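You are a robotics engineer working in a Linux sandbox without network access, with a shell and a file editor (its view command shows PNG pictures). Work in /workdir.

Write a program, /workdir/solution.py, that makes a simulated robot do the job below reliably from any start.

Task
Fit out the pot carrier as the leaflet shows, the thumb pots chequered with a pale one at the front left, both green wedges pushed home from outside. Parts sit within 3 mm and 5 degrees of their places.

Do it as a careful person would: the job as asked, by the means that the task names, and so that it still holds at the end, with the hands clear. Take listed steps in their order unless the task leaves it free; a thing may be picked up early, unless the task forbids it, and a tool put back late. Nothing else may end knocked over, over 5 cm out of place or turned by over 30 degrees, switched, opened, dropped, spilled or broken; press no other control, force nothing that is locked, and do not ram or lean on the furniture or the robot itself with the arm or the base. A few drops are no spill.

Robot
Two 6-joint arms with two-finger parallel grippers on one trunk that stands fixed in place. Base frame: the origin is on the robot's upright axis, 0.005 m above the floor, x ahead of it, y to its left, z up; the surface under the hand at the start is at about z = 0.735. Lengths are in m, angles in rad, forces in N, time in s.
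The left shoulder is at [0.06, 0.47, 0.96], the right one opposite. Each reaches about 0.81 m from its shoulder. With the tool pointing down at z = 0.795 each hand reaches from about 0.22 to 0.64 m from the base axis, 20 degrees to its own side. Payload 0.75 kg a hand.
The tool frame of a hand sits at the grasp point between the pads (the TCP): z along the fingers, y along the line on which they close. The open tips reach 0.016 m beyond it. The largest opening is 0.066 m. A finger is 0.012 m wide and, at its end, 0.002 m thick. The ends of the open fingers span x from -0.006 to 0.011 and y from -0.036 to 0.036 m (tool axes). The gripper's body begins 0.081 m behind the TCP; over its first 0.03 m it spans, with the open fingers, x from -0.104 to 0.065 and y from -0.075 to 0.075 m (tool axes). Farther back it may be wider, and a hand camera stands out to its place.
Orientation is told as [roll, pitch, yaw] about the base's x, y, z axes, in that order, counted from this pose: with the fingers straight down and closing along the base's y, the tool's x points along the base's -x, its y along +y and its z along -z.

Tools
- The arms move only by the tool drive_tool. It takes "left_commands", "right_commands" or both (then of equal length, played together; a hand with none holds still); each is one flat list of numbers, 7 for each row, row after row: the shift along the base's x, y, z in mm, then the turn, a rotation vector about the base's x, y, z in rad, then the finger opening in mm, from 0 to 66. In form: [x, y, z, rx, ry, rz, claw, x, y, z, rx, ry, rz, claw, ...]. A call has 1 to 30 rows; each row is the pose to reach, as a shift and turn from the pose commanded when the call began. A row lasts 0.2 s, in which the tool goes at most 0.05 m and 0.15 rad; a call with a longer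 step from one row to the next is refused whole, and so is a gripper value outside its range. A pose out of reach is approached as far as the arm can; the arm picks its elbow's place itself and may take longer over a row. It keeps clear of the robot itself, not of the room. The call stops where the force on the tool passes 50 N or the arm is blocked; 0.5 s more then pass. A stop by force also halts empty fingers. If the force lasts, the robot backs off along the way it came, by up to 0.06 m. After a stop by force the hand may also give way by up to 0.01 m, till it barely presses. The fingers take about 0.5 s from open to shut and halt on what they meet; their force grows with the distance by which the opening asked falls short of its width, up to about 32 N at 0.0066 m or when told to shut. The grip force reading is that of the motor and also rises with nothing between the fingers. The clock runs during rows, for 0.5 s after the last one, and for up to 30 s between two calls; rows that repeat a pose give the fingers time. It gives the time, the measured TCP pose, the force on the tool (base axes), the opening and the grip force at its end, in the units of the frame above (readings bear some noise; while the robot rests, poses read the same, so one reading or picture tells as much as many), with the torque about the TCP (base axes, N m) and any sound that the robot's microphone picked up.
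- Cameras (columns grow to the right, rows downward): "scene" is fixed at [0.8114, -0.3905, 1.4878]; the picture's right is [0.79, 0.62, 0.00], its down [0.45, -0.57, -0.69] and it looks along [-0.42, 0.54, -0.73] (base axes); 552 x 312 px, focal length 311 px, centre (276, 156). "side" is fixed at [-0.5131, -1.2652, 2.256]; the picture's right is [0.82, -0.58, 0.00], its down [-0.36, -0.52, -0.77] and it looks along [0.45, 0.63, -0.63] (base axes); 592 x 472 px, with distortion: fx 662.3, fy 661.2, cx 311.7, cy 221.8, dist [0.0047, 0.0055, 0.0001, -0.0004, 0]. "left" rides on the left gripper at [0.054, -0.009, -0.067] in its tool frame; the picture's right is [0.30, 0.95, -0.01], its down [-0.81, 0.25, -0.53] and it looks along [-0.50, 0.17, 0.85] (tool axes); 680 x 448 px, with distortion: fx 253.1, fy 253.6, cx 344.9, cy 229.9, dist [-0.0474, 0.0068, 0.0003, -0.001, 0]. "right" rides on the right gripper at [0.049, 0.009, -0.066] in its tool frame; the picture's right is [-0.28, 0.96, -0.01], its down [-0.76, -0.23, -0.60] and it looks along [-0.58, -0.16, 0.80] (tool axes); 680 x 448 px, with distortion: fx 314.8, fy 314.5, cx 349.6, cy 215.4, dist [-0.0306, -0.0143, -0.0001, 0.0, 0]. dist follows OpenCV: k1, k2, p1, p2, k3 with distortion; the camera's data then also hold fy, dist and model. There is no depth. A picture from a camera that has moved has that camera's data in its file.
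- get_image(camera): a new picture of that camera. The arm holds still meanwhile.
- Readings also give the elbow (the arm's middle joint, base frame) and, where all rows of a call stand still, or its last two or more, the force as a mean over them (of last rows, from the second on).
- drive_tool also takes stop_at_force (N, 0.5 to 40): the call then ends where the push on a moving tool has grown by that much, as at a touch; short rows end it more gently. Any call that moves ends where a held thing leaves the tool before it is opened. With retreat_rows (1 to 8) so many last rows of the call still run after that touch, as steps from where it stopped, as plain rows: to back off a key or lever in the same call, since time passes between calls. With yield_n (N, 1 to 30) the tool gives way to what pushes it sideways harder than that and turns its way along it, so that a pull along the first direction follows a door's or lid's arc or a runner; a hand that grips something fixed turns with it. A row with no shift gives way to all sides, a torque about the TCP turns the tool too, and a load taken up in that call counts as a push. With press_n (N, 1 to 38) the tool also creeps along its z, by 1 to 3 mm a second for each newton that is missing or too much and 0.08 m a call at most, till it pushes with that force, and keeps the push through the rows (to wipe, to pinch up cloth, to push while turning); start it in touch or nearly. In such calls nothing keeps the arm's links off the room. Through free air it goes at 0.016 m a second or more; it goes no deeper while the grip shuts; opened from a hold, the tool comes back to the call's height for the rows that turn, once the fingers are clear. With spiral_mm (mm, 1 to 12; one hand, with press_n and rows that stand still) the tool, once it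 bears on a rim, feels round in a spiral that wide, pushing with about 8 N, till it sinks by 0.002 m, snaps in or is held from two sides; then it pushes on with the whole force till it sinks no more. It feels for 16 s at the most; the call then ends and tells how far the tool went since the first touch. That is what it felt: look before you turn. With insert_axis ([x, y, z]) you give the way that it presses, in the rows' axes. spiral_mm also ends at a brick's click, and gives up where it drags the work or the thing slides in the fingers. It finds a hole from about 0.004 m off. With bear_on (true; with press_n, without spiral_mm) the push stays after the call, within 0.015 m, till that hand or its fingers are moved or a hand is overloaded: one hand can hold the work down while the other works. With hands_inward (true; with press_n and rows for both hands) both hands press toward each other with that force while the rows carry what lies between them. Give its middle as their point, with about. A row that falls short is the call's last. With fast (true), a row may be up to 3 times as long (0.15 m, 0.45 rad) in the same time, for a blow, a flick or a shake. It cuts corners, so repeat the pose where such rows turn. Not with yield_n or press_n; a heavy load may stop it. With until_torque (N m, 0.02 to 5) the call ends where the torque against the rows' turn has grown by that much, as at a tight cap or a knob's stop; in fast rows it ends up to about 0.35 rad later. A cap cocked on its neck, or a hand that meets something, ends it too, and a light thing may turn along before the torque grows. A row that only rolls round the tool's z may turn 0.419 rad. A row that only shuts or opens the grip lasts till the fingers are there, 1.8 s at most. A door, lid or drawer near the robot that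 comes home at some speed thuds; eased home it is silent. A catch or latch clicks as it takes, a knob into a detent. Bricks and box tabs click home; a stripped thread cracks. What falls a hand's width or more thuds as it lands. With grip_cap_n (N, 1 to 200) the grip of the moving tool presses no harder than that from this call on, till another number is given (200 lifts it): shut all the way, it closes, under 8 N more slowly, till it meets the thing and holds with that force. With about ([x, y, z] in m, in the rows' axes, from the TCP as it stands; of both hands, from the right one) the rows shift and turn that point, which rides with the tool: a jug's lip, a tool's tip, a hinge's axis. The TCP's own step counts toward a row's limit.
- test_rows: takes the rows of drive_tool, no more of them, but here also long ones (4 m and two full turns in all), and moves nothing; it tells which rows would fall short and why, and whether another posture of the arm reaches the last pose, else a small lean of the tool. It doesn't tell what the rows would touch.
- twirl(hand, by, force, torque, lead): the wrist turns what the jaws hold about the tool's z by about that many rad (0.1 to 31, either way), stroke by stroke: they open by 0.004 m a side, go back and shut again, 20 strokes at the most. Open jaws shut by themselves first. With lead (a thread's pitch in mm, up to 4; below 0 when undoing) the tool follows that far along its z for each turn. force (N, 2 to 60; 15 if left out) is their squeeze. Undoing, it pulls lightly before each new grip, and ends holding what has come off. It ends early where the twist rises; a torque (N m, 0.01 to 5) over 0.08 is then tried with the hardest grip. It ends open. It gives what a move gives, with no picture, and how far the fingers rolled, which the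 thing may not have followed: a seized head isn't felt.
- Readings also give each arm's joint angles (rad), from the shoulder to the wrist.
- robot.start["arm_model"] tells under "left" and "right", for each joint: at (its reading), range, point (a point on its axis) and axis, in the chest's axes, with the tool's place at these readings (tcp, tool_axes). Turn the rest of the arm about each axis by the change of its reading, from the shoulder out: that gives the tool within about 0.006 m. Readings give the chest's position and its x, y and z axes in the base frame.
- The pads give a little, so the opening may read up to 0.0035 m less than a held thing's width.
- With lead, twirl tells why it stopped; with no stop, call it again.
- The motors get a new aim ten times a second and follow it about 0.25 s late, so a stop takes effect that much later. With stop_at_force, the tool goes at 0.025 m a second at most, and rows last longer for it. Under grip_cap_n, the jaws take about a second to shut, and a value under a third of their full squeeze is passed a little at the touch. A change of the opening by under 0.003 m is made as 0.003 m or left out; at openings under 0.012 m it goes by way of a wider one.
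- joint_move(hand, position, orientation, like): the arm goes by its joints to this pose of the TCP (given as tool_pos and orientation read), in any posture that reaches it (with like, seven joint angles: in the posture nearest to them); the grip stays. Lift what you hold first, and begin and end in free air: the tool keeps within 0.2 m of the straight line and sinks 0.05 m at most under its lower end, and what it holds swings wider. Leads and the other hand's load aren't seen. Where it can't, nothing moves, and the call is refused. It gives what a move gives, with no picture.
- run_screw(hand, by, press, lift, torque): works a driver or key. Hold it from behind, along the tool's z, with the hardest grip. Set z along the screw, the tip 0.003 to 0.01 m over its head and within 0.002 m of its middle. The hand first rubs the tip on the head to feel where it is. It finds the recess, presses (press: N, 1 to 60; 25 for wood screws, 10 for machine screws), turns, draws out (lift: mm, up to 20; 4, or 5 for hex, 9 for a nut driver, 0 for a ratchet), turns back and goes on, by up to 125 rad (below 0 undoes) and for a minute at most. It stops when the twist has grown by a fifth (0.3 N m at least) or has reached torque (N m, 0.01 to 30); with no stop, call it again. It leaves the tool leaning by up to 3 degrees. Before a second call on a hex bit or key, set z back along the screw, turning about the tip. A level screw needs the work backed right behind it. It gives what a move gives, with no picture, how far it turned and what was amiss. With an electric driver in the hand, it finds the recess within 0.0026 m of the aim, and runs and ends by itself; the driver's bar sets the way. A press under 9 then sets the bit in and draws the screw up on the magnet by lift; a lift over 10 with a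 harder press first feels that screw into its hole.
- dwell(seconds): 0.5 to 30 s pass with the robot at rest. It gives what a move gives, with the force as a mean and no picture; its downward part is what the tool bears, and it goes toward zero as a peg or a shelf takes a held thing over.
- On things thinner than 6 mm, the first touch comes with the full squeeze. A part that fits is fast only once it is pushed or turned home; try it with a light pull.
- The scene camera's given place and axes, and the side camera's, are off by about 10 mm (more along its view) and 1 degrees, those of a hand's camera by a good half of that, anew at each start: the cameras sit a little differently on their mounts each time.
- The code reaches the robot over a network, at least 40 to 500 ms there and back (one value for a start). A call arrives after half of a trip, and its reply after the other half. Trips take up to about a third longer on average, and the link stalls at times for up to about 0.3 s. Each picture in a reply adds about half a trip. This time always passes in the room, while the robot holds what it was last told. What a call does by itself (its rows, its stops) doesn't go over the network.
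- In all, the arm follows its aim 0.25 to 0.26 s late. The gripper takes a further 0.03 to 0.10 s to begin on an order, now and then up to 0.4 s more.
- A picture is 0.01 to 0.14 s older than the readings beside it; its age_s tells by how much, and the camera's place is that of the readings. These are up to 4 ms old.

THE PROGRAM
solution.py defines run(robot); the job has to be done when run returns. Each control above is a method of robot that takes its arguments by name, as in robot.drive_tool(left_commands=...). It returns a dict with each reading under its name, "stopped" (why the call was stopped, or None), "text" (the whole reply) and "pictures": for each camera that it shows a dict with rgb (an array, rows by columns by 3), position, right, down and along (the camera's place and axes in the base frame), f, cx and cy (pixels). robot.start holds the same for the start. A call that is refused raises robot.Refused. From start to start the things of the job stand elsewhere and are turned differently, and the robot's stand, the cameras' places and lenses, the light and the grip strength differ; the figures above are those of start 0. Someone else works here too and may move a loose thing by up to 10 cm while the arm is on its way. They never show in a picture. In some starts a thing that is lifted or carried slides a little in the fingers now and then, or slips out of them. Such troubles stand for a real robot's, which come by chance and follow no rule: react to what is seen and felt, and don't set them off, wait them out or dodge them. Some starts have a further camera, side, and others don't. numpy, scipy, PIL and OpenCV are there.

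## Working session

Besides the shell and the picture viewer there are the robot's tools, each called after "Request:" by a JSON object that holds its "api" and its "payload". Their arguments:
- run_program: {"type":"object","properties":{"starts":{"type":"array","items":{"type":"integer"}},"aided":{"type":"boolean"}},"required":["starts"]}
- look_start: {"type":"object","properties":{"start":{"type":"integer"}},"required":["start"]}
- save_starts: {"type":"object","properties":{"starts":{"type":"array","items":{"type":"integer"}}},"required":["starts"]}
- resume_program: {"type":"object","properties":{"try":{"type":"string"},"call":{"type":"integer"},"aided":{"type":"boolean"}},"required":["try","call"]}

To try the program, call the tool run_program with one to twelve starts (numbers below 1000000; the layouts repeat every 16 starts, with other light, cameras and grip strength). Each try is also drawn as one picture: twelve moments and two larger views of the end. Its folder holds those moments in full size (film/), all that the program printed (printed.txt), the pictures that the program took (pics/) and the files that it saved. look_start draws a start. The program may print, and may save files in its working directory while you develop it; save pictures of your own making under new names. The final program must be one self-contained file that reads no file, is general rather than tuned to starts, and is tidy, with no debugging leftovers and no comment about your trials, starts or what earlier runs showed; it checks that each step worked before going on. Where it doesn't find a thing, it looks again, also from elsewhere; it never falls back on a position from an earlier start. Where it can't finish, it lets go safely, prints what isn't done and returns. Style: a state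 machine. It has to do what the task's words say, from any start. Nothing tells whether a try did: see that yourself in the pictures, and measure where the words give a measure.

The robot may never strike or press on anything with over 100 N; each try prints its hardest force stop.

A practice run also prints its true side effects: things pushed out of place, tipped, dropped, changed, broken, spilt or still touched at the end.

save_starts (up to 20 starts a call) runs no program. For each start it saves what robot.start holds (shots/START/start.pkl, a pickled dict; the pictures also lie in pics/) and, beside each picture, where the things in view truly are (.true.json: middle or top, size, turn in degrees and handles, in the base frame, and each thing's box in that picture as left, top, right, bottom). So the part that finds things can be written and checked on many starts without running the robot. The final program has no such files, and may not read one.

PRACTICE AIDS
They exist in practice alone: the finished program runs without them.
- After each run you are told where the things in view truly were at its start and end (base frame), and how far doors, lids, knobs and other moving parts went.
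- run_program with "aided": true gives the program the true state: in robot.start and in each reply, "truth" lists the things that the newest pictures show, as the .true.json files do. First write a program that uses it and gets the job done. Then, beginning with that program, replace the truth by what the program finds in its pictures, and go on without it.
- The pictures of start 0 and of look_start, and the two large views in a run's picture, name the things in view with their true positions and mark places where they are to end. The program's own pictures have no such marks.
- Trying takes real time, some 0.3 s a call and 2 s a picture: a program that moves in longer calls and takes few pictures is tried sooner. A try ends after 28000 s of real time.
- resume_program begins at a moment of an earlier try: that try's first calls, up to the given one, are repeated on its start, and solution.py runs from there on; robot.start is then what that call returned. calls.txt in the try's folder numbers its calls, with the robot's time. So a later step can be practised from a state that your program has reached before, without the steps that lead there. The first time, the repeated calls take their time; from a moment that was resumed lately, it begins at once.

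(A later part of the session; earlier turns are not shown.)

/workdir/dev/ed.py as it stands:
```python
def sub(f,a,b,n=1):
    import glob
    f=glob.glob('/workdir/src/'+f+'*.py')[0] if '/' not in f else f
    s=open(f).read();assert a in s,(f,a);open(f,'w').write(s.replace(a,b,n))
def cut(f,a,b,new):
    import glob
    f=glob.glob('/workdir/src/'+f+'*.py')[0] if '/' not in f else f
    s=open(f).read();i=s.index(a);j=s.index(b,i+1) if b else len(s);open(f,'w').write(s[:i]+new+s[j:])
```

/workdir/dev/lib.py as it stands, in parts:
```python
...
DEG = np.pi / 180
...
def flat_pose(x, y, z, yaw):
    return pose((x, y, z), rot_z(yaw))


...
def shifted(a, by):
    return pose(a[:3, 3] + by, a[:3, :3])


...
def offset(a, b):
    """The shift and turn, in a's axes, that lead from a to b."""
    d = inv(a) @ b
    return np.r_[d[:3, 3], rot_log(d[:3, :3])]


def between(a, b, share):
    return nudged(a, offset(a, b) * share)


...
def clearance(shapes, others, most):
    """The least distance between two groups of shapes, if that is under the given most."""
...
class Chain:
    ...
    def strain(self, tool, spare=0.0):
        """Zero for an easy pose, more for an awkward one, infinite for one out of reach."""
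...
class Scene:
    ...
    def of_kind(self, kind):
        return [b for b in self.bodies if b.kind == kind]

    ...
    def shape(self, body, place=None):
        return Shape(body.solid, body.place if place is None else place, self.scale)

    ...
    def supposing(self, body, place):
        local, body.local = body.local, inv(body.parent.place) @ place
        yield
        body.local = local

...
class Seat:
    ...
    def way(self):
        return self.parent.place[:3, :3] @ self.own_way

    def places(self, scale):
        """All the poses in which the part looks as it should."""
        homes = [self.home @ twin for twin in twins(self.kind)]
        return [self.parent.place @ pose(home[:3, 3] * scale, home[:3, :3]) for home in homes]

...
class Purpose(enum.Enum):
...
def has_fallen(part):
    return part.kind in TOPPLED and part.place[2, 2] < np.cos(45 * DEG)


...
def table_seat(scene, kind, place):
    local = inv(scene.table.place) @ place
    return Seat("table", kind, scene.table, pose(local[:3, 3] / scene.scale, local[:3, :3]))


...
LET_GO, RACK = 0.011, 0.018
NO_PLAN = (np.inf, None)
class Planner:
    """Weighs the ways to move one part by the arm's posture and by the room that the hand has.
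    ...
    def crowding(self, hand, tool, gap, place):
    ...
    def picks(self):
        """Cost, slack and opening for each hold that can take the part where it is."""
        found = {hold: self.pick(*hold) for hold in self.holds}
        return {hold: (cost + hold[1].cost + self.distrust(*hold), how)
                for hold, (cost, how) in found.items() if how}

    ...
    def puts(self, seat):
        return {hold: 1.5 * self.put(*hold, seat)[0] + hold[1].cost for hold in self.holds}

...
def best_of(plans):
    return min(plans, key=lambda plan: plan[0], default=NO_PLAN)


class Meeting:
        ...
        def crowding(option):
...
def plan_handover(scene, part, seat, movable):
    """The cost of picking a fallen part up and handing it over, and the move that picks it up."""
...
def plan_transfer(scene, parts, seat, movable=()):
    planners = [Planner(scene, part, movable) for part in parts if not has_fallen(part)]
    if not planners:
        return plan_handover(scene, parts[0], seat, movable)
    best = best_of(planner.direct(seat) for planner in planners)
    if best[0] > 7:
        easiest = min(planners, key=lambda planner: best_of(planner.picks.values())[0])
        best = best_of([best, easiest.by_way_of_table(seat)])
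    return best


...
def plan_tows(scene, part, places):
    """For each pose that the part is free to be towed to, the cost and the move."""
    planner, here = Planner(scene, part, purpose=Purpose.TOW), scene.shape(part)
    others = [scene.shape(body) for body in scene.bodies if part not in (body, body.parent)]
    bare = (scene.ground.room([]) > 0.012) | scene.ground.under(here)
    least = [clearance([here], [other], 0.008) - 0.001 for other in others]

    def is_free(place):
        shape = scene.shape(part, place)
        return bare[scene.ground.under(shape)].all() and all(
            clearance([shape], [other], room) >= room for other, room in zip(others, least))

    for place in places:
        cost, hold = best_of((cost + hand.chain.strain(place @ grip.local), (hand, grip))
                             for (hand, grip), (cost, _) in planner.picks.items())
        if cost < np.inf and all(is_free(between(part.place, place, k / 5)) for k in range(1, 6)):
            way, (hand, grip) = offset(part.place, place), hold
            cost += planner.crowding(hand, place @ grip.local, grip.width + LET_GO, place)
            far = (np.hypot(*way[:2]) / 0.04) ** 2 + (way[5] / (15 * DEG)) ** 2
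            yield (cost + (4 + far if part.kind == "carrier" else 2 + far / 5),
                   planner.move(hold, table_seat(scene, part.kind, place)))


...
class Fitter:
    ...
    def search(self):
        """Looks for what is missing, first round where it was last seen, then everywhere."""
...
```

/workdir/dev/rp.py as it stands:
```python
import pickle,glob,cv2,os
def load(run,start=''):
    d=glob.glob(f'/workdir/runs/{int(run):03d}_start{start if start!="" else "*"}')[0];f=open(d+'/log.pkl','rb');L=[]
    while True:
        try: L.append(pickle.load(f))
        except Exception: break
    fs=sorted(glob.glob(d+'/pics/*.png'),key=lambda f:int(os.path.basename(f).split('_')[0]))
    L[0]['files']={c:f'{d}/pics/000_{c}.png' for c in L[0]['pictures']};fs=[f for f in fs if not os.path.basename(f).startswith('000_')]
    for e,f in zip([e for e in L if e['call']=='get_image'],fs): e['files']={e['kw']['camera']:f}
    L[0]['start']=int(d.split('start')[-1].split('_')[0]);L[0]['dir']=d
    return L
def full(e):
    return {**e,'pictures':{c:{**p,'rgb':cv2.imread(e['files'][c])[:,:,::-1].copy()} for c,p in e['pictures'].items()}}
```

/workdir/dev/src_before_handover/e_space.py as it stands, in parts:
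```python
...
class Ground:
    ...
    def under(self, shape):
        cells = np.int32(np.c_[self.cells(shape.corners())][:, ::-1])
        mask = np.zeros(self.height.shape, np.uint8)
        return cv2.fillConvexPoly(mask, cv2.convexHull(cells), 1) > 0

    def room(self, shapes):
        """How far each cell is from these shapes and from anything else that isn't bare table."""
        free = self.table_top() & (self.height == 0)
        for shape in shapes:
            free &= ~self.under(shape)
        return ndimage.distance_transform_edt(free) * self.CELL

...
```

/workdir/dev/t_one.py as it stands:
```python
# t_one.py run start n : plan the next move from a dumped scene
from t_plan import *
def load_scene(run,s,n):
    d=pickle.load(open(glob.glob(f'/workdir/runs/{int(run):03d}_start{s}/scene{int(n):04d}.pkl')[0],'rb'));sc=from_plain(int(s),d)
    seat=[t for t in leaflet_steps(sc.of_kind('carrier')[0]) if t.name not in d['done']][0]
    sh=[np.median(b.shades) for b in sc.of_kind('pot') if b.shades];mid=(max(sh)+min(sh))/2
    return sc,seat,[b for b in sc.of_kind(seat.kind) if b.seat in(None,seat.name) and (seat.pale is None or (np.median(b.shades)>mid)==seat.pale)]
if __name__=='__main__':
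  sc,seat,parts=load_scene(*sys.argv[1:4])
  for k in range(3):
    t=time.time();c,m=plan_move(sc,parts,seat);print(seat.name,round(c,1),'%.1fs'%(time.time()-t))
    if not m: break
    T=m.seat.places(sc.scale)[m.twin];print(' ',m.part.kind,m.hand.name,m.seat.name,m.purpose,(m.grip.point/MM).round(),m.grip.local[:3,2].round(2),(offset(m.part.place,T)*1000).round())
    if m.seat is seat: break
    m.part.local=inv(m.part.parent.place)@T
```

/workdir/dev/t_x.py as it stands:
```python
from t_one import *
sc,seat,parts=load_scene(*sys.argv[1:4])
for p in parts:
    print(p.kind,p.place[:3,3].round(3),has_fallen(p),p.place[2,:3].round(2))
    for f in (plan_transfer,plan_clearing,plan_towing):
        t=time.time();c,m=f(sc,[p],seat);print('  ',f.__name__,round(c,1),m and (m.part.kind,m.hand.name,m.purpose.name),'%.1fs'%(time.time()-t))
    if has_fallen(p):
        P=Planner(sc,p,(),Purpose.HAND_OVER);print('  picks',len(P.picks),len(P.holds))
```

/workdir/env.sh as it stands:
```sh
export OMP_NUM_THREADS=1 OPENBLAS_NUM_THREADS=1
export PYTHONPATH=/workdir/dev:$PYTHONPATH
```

View /workdir/v/a.png

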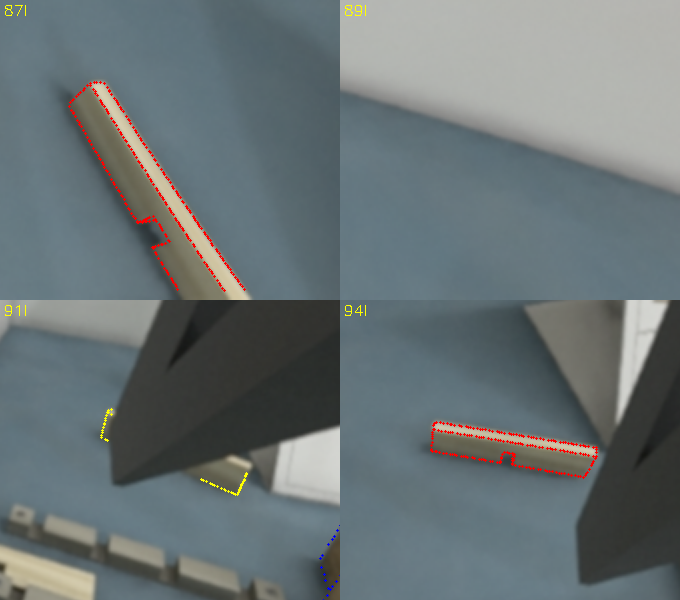

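```bash
cd /workdir/dev && . ../env.sh && cat ../src/e_space.py && cat > t_y.py <<'E'
from t_one import *
sc,seat,parts=load_scene(*sys.argv[1:4])
C=seat.parent
P=Planner(sc,C,purpose=Purpose.TOW);print(len(P.holds),len(P.picks),sorted(round(v[0],1) for v in P.picks.values())[:10])
here=C.place
pl=[shifted(here, (x, y, 0)) @ flat_pose(0, 0, 0, turn * DEG) for turn in range(-20, 21, 10) for x in (0, -0.03, -0.06, -0.1) for y in (-0.06, -0.03, 0, 0.03, 0.06, 0.1) if x or y or turn]
o=list(plan_tows(sc,C,pl));print(len(o))
for c,m in o: print(round(c,1),(offset(here,m.seat.places(sc.scale)[0])*1000).round())
for b in sc.bodies:
    if C not in (b,b.parent): print(b.kind,round(clearance([sc.shape(C)],[sc.shape(b)],.05),3),end='; ')
g=sc.ground
bare=(g.room([])>.012)|g.under(sc.shape(C))
im=np.dstack([bare*255,g.under(sc.shape(C))*255,np.clip(g.height*3000,0,255)]).astype(np.uint8)
import cv2;cv2.imwrite('/workdir/v/a.png',cv2.resize(im,None,fx=4,fy=4,interpolation=cv2.INTER_NEAREST))
E
python3 t_y.py 22 85 132; ls ../runs/019_start53/scene* | head; python3 t_x.py 19 53 155
```

```text
# ---------------------------------------------------------------- free space and viewpoints

class Ground:
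    """How high something may stand on each spot, judging by where bare table was seen."""

    CELL, CORNER = 0.01, np.array([0.0, -0.6])
    LEVELS = (0.23, 0.17, 0.12, 0.08, 0.05, 0.025, 0.0)

    def __init__(self, own_width):
        self.wall = np.array([0, 1, 0, -own_width])
        self.spots = np.stack(np.mgrid[:100, :150], -1) * self.CELL + self.CORNER
        own_room = (self.spots[..., 0] < 0.27) & (np.abs(self.spots[..., 1]) < own_width)
        self.height = np.where(own_room, 0.06, 0.26)
        self.seen_past = np.zeros(own_room.shape, bool)

    def take_in(self, picture, table_z):
        bare = cv2.erode(picture.table, np.ones((3, 3)))
        for level in self.LEVELS:
            points = np.dstack([self.spots, np.full(self.height.shape, table_z + level)])
            pixels = picture.pixels(points)
            near = np.linalg.norm(points - picture.camera[:3, 3], axis=2) < 0.7
            free = near & picture.inside(pixels) & (picture.sample(bare, pixels) > 0.7)
            self.height[free] = np.minimum(self.height[free], level)
            self.seen_past |= free & (level < 0.1)

    def cells(self, points):
        cells = np.round((points[..., :2] - self.CORNER) / self.CELL).astype(int)
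        cells = np.clip(cells, 0, np.array(self.height.shape) - 1)
        return cells[..., 0], cells[..., 1]

    def table_top(self):
        """The cells within the outline of all the bare table that was seen."""
        bare = cv2.morphologyEx(np.uint8(self.height == 0), cv2.MORPH_OPEN, np.ones((3, 3)))
        return cv2.fillConvexPoly(bare, cv2.convexHull(cv2.findNonZero(bare)), 1) > 0

    def in_the_open(self, spots, margin):
        """Whether each spot is on the table, with bare table showing close by."""
        near = ndimage.distance_transform_edt(~self.seen_past) * self.CELL <= margin
        return (near & ndimage.binary_dilation(self.table_top()))[self.cells(spots)]

    def find_wall(self):
        """Takes the table's left edge for the foot of a wall."""
        top = self.table_top()
        ends = [row[inside][-1] for row, inside in zip(self.spots, top) if inside.sum() > 30]
        ends = np.float32([end for end in ends if 0.4 < end[0] < 0.8])
        dx, dy, x, y = cv2.fitLine(ends, cv2.DIST_L1, 0, 0.001, 0.001).ravel()
        normal = np.array([-dy, dx, 0]) * np.sign(dx)
        if normal[1] > 0.97:
            self.wall = np.r_[normal, -normal @ (x, y, 0) - self.CELL / 2]

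    def under(self, shape):
        cells = np.int32(np.c_[self.cells(shape.corners())][:, ::-1])
        mask = np.zeros(self.height.shape, np.uint8)
        return cv2.fillConvexPoly(mask, cv2.convexHull(cells), 1) > 0

    def room(self, shapes):
        """How far each cell is from these shapes and from anything else that isn't bare table."""
        free = self.table_top() & (self.height == 0)
        for shape in shapes:
            free &= ~self.under(shape)
        return ndimage.distance_transform_edt(free) * self.CELL

    def account_for(self, shape, level):
        """Where a known thing stands, nothing unseen is higher than this level."""
        under = ndimage.binary_dilation(self.under(shape), iterations=2)
        self.height[under] = np.minimum(self.height[under], level)
        self.seen_past |= under

    def risk(self, shape, table_z):
        """The share of a shape that lies where something unseen may stand."""
        points = shape.outline()
        return np.mean(points[:, 2] - table_z < self.height[self.cells(points)])


def room_for(scene, shapes, others, most):
    """How far these shapes stay from the others, the table, the wall and the robot's trunk."""
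    corners, wall = np.concatenate([shape.corners() for shape in shapes]), scene.ground.wall
    most = min(most, corners[:, 2].min() - scene.table_z, -(corners @ wall[:3]).max() - wall[3])
    return clearance(shapes, others + [scene.trunk], most)


def cheapest(options, further_cost):
    """The best of (cost, option) pairs, where the rest of the cost is slow to work out."""
    best, least = None, np.inf
    for cost, option in sorted(options, key=lambda pair: pair[0]):
        if cost >= least:
            break
        cost += further_cost(option)
        if cost < least:
            best, least = option, cost
    return least, best


SIGHT_LINE = 20 * DEG


def viewpoint(scene, arm, points, distance, slant, but=(), keep_off=(), unlike=(), floor=0.0,
              facing=None):
    """A tool pose from which the hand's camera sees the points, from a new side if it can."""
    hand, middle, mount = arm.hand, points.mean(0), arm.hand.camera.local
    bearing = np.arctan2(*(middle - hand.chain.shoulder)[1::-1])
    options = []
    for turn, tip, roll, far in itertools.product(np.arange(-100, 101, 20), np.arange(0, 71, 14),
                                                  (-25, 0, 25), (1, 1.3, 1.7)):
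        rot = (rot_z(bearing + turn * DEG) @ rot_x(roll * DEG)
               @ rot_y(SIGHT_LINE - tip * DEG) @ DOWN)
        sight = rot @ rot_y(-SIGHT_LINE)[:, 2]
        tool = pose(middle - sight * distance * far - rot @ mount[:3, 3], rot)
        cost = hand.chain.strain(tool)
        if cost < np.inf and tool[2, 3] > scene.table_z + floor:
            cost += ((np.arccos(-sight[2]) / DEG - slant) / 25) ** 2 + abs(roll) / 80
            cost += 4 * (far - 1) + 0.2 * np.linalg.norm(hand.chain.joints(tool) - hand.q)
            cost += sum(2.5 * np.exp(-(np.linalg.norm(sight - unit(middle - eye)) / 0.45) ** 2)
                        for eye in unlike)
            if facing is not None:
                cost += (max(0, 0.6 - abs(sight @ facing)) / 0.2) ** 2
            options.append((cost, tool))
    things, screens = scene.shapes([scene.held_by(hand)]), scene.shapes(but)
    other = scene.other_hand(hand).shapes() + list(keep_off)

    def further_cost(tool):
        shapes, camera = arm.shapes(tool), tool @ mount
        if room_for(scene, shapes, things, 0.03) < 0.03 or clearance(shapes, other, 0.045) < 0.045:
            return np.inf
        hidden = ~hand.lens.inside(hand.lens.project(apply(inv(camera), points)), 12)
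        for shape in shapes[:2] + shapes[4:] + screens + (list(keep_off) or other)[:4]:
            hidden |= shape.hides(camera[:3, 3], points)
        return 10 * hidden.mean() + 30 * scene.ground.risk(shapes[2], scene.table_z)

    return cheapest(options, further_cost)[1]
240 80 [np.float64(0.0), np.float64(0.0), np.float64(0.0), np.float64(0.0), np.float64(0.0), np.float64(0.1), np.float64(0.2), np.float64(0.2), np.float64(0.2), np.float64(0.2)]
0
handle 0.02; pot 0.05; pot 0.05; pot 0.05; pot 0.05; pot 0.029; pot 0.05; pot 0.05; pot 0.05; short divider 0.011; stand 0.05; sign 0.05; wedge 0.05; wedge 0.05; short divider 0.05; ../runs/019_start53/scene0023.pkl
../runs/019_start53/scene0062.pkl
../runs/019_start53/scene0111.pkl
../runs/019_start53/scene0155.pkl
../runs/019_start53/scene0173.pkl
../runs/019_start53/scene0232.pkl
../runs/019_start53/scene0275.pkl
../runs/019_start53/scene0300.pkl
../runs/019_start53/scene0306.pkl
../runs/019_start53/scene0307.pkl
short divider [0.608 0.157 0.745] False [-0.   -0.01  1.  ]
   plan_transfer inf None 2.7s
   plan_clearing inf None 2.7s
   plan_towing 11.0 ('carrier', 'left', 'TOW') 9.1s
```

```bash
cd /workdir/dev && . ../env.sh && python3 t_y.py 19 53 155 && cp ../v/a.png ../v/b.png && python3 t_y.py 22 85 132 >/dev/null && python3 -c "
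import cv2,numpy as np
cv2.imwrite('/workdir/v/a.png',np.hstack([cv2.imread('/workdir/v/b.png')[40:360,100:540],cv2.imread('/workdir/v/a.png')[40:360,100:540]]))"
```

```text
240 81 [np.float64(0.0), np.float64(0.0), np.float64(0.0), np.float64(0.0), np.float64(0.0), np.float64(0.1), np.float64(0.2), np.float64(0.2), np.float64(0.2), np.float64(0.2)]
3
4.6 [30.  4. -0.  0.  0.  0.]
5.0 [ 30.   4.  -0.  -0.   0. 175.]
4.4 [  0.   0.   0.  -0.   0. 175.]
handle 0.019; pot 0.029; pot 0.05; pot 0.05; pot 0.05; pot 0.05; pot 0.05; pot 0.05; pot 0.05; short divider 0.015; stand 0.05; sign 0.05; wedge 0.05; wedge 0.05; 
```

View /workdir/v/a.png

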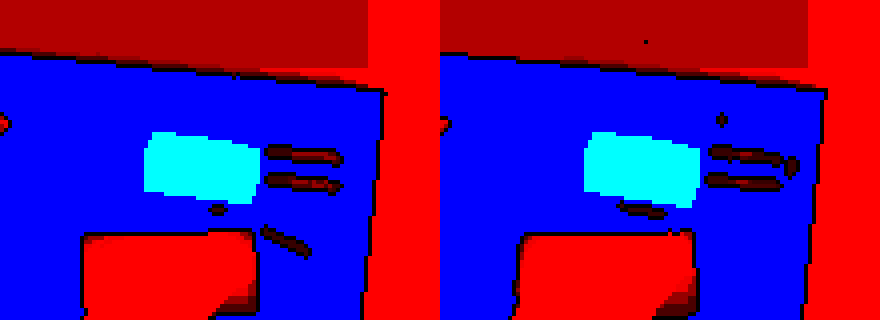

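```bash
cd /workdir && . env.sh && python3 - <<'E'
import sys; sys.path.insert(0,'dev')
from ed import *
sub('g_','''    """For each pose that the part is free to be towed to, the cost and the move."""''','''    """For each pose, the cost and the move of a tow as far toward it as the way is free."""''')
cut('g_','''    for place in places:
        cost, hold = best_of((cost + hand.chain.strain''',None,'''    for goal in places:
        free = list(itertools.takewhile(is_free, (between(part.place, goal, k / 8)
                                                  for k in range(1, 9))))
        cost, hold = best_of((cost + hand.chain.strain(free[-1] @ grip.local), (hand, grip))
                             for (hand, grip), (cost, _) in planner.picks.items() if free)
        if cost < np.inf:
            place, way, (hand, grip) = free[-1], offset(part.place, free[-1]), hold
            cost += planner.crowding(hand, place @ grip.local, grip.width + LET_GO, place)
            far = (np.hypot(*way[:2]) / 0.04) ** 2 + (way[5] / (15 * DEG)) ** 2
            yield (cost + (4 + far if part.kind == "carrier" else 2 + far / 5),
                   planner.move(hold, table_seat(scene, part.kind, place)))


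def plan_towing(scene, parts, seat):
    """A tow of the carrier or the handle that brings the seat within reach or frees the part."""
    here, part = seat.parent.place, parts[0]
    options = list(plan_tows(scene, seat.parent, [
        shifted(here, (x, y, 0)) @ flat_pose(0, 0, 0, turn * DEG)
        for x in (0.03, 0, -0.03, -0.06, -0.1) for y in (-0.06, -0.03, 0, 0.03, 0.06, 0.1)
        for turn in range(-20, 21, 10) if x or y or turn]))
    for handle in scene.of_kind("handle"):
        apart = clearance([scene.shape(handle)], [scene.shape(part)], 0.05)
        if handle.parent is scene.table and apart < 0.05:
            options += plan_tows(scene, handle, [
                handle.place @ flat_pose(along, aside, 0, turn * DEG) for turn in (-7, 0, 7)
                for along in (-0.08, 0, 0.08) for aside in (-0.04, -0.02, 0, 0.02, 0.04)])

    def after(option, rest_of_cost):
        cost, move = option
        with scene.supposing(move.part, move.seat.places(scene.scale)[0]):
            return cost + rest_of_cost(), move

    def roughly():
        picker = Planner(scene, part, (), Purpose.HAND_OVER if has_fallen(part) else Purpose.CARRY)
        putter = Planner(scene, part)
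        for planner in (picker, putter):
            planner.holds, planner.slacks = planner.holds[::2], (0,)
        return min(best_of(picker.picks.values())[0], 20) + min(putter.puts(seat).values())

    likeliest = sorted(options, key=lambda option: after(option, roughly)[0])[:4]
    return best_of(after(option, lambda: plan_transfer(scene, parts, seat)[0]) for option in likeliest)


def plan_move(scene, parts, seat):
    """The cost of bringing one of these parts to the seat, and the next move toward that."""
    best = NO_PLAN
    for fallen, plan in itertools.product((False, True), (plan_transfer, plan_clearing, plan_towing)):
        alike = [part for part in parts if has_fallen(part) == fallen]
        if alike and best[0] > 12:
            best = best_of([best, plan(scene, alike, seat)])
    return best
''')
sub('g_','''    planners = [Planner(scene, part, movable) for part in parts if not has_fallen(part)]
    if not planners:
        return plan_handover(scene, parts[0], seat, movable)
''','''    if has_fallen(parts[0]):
        return plan_handover(scene, parts[0], seat, movable)
    planners = [Planner(scene, part, movable) for part in parts]
''')
E
python3 dev/build.py; cd dev; python3 t_one.py 22 85 132 & python3 t_x.py 22 85 132; wait; python3 t_one.py 19 53 155 & python3 t_one.py 21 68 400; wait; python3 t_one.py 21 73 644; cat drift.py; cat jv.py
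```

```text
left short divider 4.6 57.0s
  short divider left left short divider Purpose.HAND_OVER [22.  3. 15.] [ 0.17 -0.98  0.  ] [ -278.     3.    45. -1171. -1296. -1270.]
short divider [0.607 0.159 0.745] False [0.   0.01 1.  ]
   plan_transfer inf None 2.6s
   plan_clearing inf None 2.5s
   plan_towing 14.6 ('carrier', 'left', 'TOW') 43.2s
short divider [0.5  0.49 0.75] True [-0.    1.   -0.02]
   plan_transfer 4.6 ('short divider', 'left', 'HAND_OVER') 9.9s
   plan_clearing inf None 9.7s
   plan_towing 9.0 ('carrier', 'left', 'TOW') 67.5s
  picks 48 216
long divider inf 18.5s
right short divider 9.0 44.0s
  carrier left table Purpose.TOW [-134.    0.  147.] [ 0.  0. -1.] [  2. -11.   0.  -0.   0. 131.]
right short divider 4.6 2.0s
  short divider left right short divider Purpose.CARRY [26.  0. 21.] [-0.5   0.   -0.87] [ -84.   91.    9.    8.  -12. 1694.]
long divider 4.8 4.5s
  long divider left long divider Purpose.HAND_OVER [-19.   3.  14.] [-0.17 -0.98  0.  ] [  242.     3.   -64. -1485.   637.   634.]
import re,glob,sys,numpy as np
np.set_printoptions(suppress=True,precision=2)
P=[];N={}
for f in sorted(sum([glob.glob(f'/workdir/runs/{int(r):03d}_*/trace.txt') for r in sys.argv[1:]],[])):
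    on=False
    for l in open(f):
        w=l.split()
        if w[1]=='ENTER': on=True;R=[];continue
        if on and w[1]=='look':
            m=re.search(r' \[([^|]*)\|',l);k=re.search(r' (lo|sh|si|ha|we)[lr!]',l[12:])
            if m: R.append((int(w[0]),np.array(m[1].split(),float),w[2],k and k[1],'2' if re.search(r'ca[lr]',l) else '1'))
        elif on and w[1].isupper():
            on=False;D=[(b[1][:2]-a[1][:2],a[1][:2]) for a,b in zip(R,R[1:]) if b[0]-a[0]==int(a[4])+1 and b[1][2]<a[1][2]-1.5]
            if R and R[-1][3]!='we':
                N.setdefault((R[-1][2],R[-1][3]),[]).append(len(D) if w[1]=='FEED' else 'X')
                if w[1]=='FEED' and len(D)>1: P.append((np.mean([d[0] for d in D[:-1]],0),D[-1][0]))
for k,v in N.items(): print(k,''.join(map(str,v)))
P=np.array(P);a,b=P[:,0].ravel(),P[:,1].ravel();print(len(P),'corr',np.corrcoef(a,b)[0,1].round(2),'slope',(a@b/(a@a)).round(2),a.std().round(2),b.std().round(2))
# jv.py run start from to : joint-space aims and readings
import sys
from rp import *
from lib import *
np.set_printoptions(precision=0,suppress=True,linewidth=200)
def walk(L):
    ch={h:Chain(L[0],h) for h in HANDS};aim={h:read_pose(L[0],h) for h in HANDS};t=0
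    for e in L[1:]:
        if e['call']!='drive_tool': continue
        for h in HANDS:
            if h+'_commands' not in e['kw']: continue
            R=np.reshape(e['kw'][h+'_commands'],(-1,7));A=[aim[h]]+[pose(aim[h][:3,3]+r[:3]*MM,Rotation.from_rotvec(r[3:6]).as_matrix()@aim[h][:3,:3]) for r in R]
            rd=read_pose(e,h);short=bool(e['stopped'] or 'out of reach' in e['text']);aim[h]=rd if short else A[-1]
            yield e,h,ch[h],A,rd,short
if __name__=='__main__':
    L=load(sys.argv[1],sys.argv[2])
    for e,h,c,A,rd,short in walk(L):
        if int(sys.argv[3])<=e['n']<=int(sys.argv[4]):
            q=c.joints(rd);print(e['n'],h[0],len(A)-1,'t%.1f'%e['time'],'q',q*1000,'aim-q',(c.joints(A[-1])-q)*1000,'F',np.array(e[h+'_wrist_force']),e['text'][:150] if short else '')
```

```bash
cd /workdir/dev && . ../env.sh && python3 drift.py 18 19 22; python3 jv.py 22 86 350 398
```

```text
('l', 'lo') X211211121214121211163212
('l', 'sh') 4115111X131126321223311111723213112112123154X11351211222341315X11261231422
('l', 'si') 241111416X211114116721XXXXX2
('l', 'ha') 111121113111111111111
('l', None) 000000000000
63 corr 0.34 slope 0.19 0.9 0.51
350 l 9 t568.0 q [ -536.   585.  1507.  -299.   778. -2263.] aim-q [-13.  14.  -1.  16. -26. -10.] F [ 0. -0.  1.] 
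351 l 9 t570.4 q [ -537.   585.  1506.  -297.   782. -2262.] aim-q [-13.  15.  -2.  12. -27. -11.] F [-0.  1.  1.] 
352 l 9 t572.7 q [ -537.   585.  1503.  -302.   783. -2262.] aim-q [-13.  16.  -2.  14. -27. -11.] F [0. 1. 2.] 
353 l 9 t575.1 q [ -535.   586.  1503.  -304.   782. -2259.] aim-q [-15.  16.  -3.  15. -26. -15.] F [ 1. -1.  3.] 
354 l 9 t577.5 q [ -537.   590.  1500.  -302.   788. -2267.] aim-q [-14.  13.  -1.  13. -31.  -9.] F [-1.  0.  2.] 
357 l 2 t579.1 q [ -537.   597.  1501.  -311.   774. -2257.] aim-q [-12.  18.   2.  17. -32. -10.] F [-0.  1.  5.] 
360 l 9 t582.0 q [ -535.   587.  1497.  -313.   789. -2261.] aim-q [-15.  15.   1.  20. -32. -11.] F [ 0. -0.  2.] 
361 l 9 t584.4 q [ -538.   589.  1495.  -301.   788. -2266.] aim-q [-12.  14.   3.  10. -31.  -7.] F [1. 0. 2.] 
362 l 9 t586.8 q [ -534.   589.  1501.  -320.   785. -2256.] aim-q [-16.  14.  -1.  26. -29. -14.] F [-0.  1.  2.] 
363 l 9 t589.2 q [ -537.   587.  1499.  -301.   783. -2263.] aim-q [-13.  15.  -0.  10. -26. -10.] F [ 1. -0.  1.] 
364 l 9 t591.6 q [ -535.   590.  1501.  -310.   786. -2261.] aim-q [-14.  13.  -2.  17. -28. -11.] F [-1.  1.  2.] 
367 l 2 t593.1 q [ -536.   597.  1502.  -318.   774. -2251.] aim-q [-12.  18.   1.  19. -31. -12.] F [-1.  0.  4.] 
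370 l 9 t596.1 q [ -536.   586.  1500.  -306.   787. -2255.] aim-q [-13.  17.  -3.  11. -26.  -8.] F [0. 0. 2.] 
371 l 9 t598.5 q [ -536.   590.  1493.  -307.   791. -2255.] aim-q [-13.  14.   2.  10. -28.  -6.] F [1. 0. 2.] 
372 l 9 t600.9 q [ -536.   591.  1494.  -318.   793. -2248.] aim-q [-13.  13.   2.  19. -31. -12.] F [0. 0. 2.] 
373 l 9 t603.5 q [ -535.   590.  1498.  -315.   789. -2254.] aim-q [-14.  14.  -0.  18. -28.  -7.] F [-0. -0.  2.] 
376 l 9 t606.4 q [ -534.   586.  1501.  -315.   787. -2251.] aim-q [-16.  17.  -3.  20. -26. -13.] F [-1. -0.  2.] 
379 l 2 t607.9 q [ -535.   597.  1505.  -325.   767. -2242.] aim-q [-14.  23.  -1.  23. -26. -10.] F [-2.  1.  6.] 
382 l 9 t610.8 q [ -536.   582.  1507.  -307.   781. -2272.] aim-q [-15.  18.  -3.  21. -27. -14.] F [ 1. -0.  2.] 
385 l 9 t613.7 q [ -540.   585.  1509.  -297.   783. -2279.] aim-q [-13.  16.  -6.  13. -28. -10.] F [-1.  1.  1.] 
386 l 9 t616.1 q [ -537.   583.  1506.  -300.   779. -2275.] aim-q [-14.  18.  -5.  13. -24. -13.] F [-0. -0.  1.] 
387 l 9 t618.5 q [ -537.   584.  1504.  -304.   782. -2274.] aim-q [-15.  18.  -4.  16. -25. -15.] F [-0.  0.  2.] 
388 l 9 t620.9 q [ -537.   585.  1500.  -307.   785. -2283.] aim-q [-15.  17.   0.  19. -28.  -7.] F [ 1. -0.  2.] 
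391 l 9 t623.8 q [ -540.   586.  1503.  -297.   786. -2283.] aim-q [-12.  16.  -2.  11. -30.  -7.] F [-1.  1.  2.] 
392 l 9 t626.2 q [ -539.   586.  1501.  -300.   786. -2278.] aim-q [-13.  16.   1.  13. -31. -10.] F [0. 0. 1.] 
395 l 2 t627.7 q [ -540.   595.  1504.  -309.   766. -2268.] aim-q [-10.  22.   3.  14. -31. -10.] F [-1.  1.  6.] 
398 l 9 t630.6 q [ -541.   592.  1495.  -298.   790. -2280.] aim-q [-12.  13.   2.  10. -32.  -3.] F [0. 1. 1.] 
```

```bash
cd /workdir/dev && . ../env.sh && cat > drift2.py <<'E'
import re,glob,sys,numpy as np
from scipy.stats import norm
np.set_printoptions(suppress=True,precision=2)
S=[]
for f in sorted(sum([glob.glob(f'/workdir/runs/{int(r):03d}_*/trace.txt') for r in sys.argv[1:]],[])):
    on=False;H=[]
    for l in open(f):
        w=l.split()
        if w[1]=='LIFT': H=[]
        if w[1]=='ENTER': on=True;R=[];continue
        if on and w[1]=='look':
            m=re.search(r' \[([^|]*)\|([^\]]*)\]',l);k=re.search(r' (lo|sh|si|ha|we)[lr!0-9][^ ]* \[',l[12:])
            if m and k:
                p=np.array(m[1].split(),float);r=np.radians(np.array(m[2].split(),float));h={'si':27,'ha':6}.get(k[1],14)
                R.append((int(w[0]),p+np.cross(r,(0,0,-h)),k[1],2 if re.search(r'ca[lr]',l) else 1))
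        elif on and w[1].isupper():
            on=False;D=[(b[1][:2]-a[1][:2],a[1][:2],b is R[-1] and w[1]=='FEED') for a,b in zip(R,R[1:]) if b[0]-a[0]==a[3]+1 and b[1][2]<a[1][2]-2.5 and a[1][2]>31]
            if R and R[-1][2]!='we':
                for d,a,ok in D:
                    S.append((list(H),d,a,ok,R[-1][2],f));H.append(d)
print(len(S),np.mean([s[3] for s in S]))
for lo,hi in ((1,1),(2,3),(4,99)):
    T=[s for s in S if lo<=len(s[0])<=hi];m=np.array([np.mean(s[0],0) for s in T]);d=np.array([s[1] for s in T]);a=np.array([s[2] for s in T]);ok=np.array([s[3] for s in T])
    print('n',lo,hi,len(T),'ok',ok.mean().round(2),'slope',((m*d).sum()/(m*m).sum()).round(2),'ok-only',((m*d)[ok].sum()/(m*m)[ok].sum()).round(2))
    for lam in (0,.25,.5,.75,1):
        best=max((np.log(np.where(ok,p,1-p)).sum().round(1),sd) for sd in (.4,.5,.65,.8,1,1.3) for p in [np.clip((norm.cdf((.9-(a+lam*m))/sd)-norm.cdf((-.9-(a+lam*m))/sd)).prod(1),.01,.99)])
        print('   lam',lam,best)
for k in ('lo','sh','si','ha'):
    T=[s for s in S if s[4]==k and not s[0]];print(k,len(T),np.mean([s[3] for s in T]).round(2),np.std([s[1] for s in T],0),np.std([s[2] for s in T],0))
E
python3 drift2.py 18 19 20 21 22
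```

```text
390 0.40512820512820513
n 1 1 74 ok 0.35 slope 0.51 ok-only 0.27
   lam 0 (np.float64(-46.3), 1)
   lam 0.25 (np.float64(-43.9), 0.8)
   lam 0.5 (np.float64(-42.8), 0.65)
   lam 0.75 (np.float64(-46.1), 0.5)
   lam 1 (np.float64(-51.0), 0.65)
n 2 3 75 ok 0.35 slope 0.69 ok-only 0.29
   lam 0 (np.float64(-48.5), 1)
   lam 0.25 (np.float64(-45.9), 0.8)
   lam 0.5 (np.float64(-43.8), 0.8)
   lam 0.75 (np.float64(-44.5), 0.8)
   lam 1 (np.float64(-49.1), 0.8)
n 4 99 73 ok 0.21 slope 0.84 ok-only 0.38
   lam 0 (np.float64(-36.7), 1.3)
   lam 0.25 (np.float64(-35.7), 1.3)
   lam 0.5 (np.float64(-34.9), 1.3)
   lam 0.75 (np.float64(-34.2), 1)
   lam 1 (np.float64(-34.7), 1)
lo 31 0.58 [0.74 0.62] [0.45 0.4 ]
sh 82 0.44 [0.88 0.79] [0.46 0.43]
si 30 0.47 [0.73 1.04] [0.34 0.48]
ha 25 0.92 [0.3  0.28] [0.43 0.35]
```

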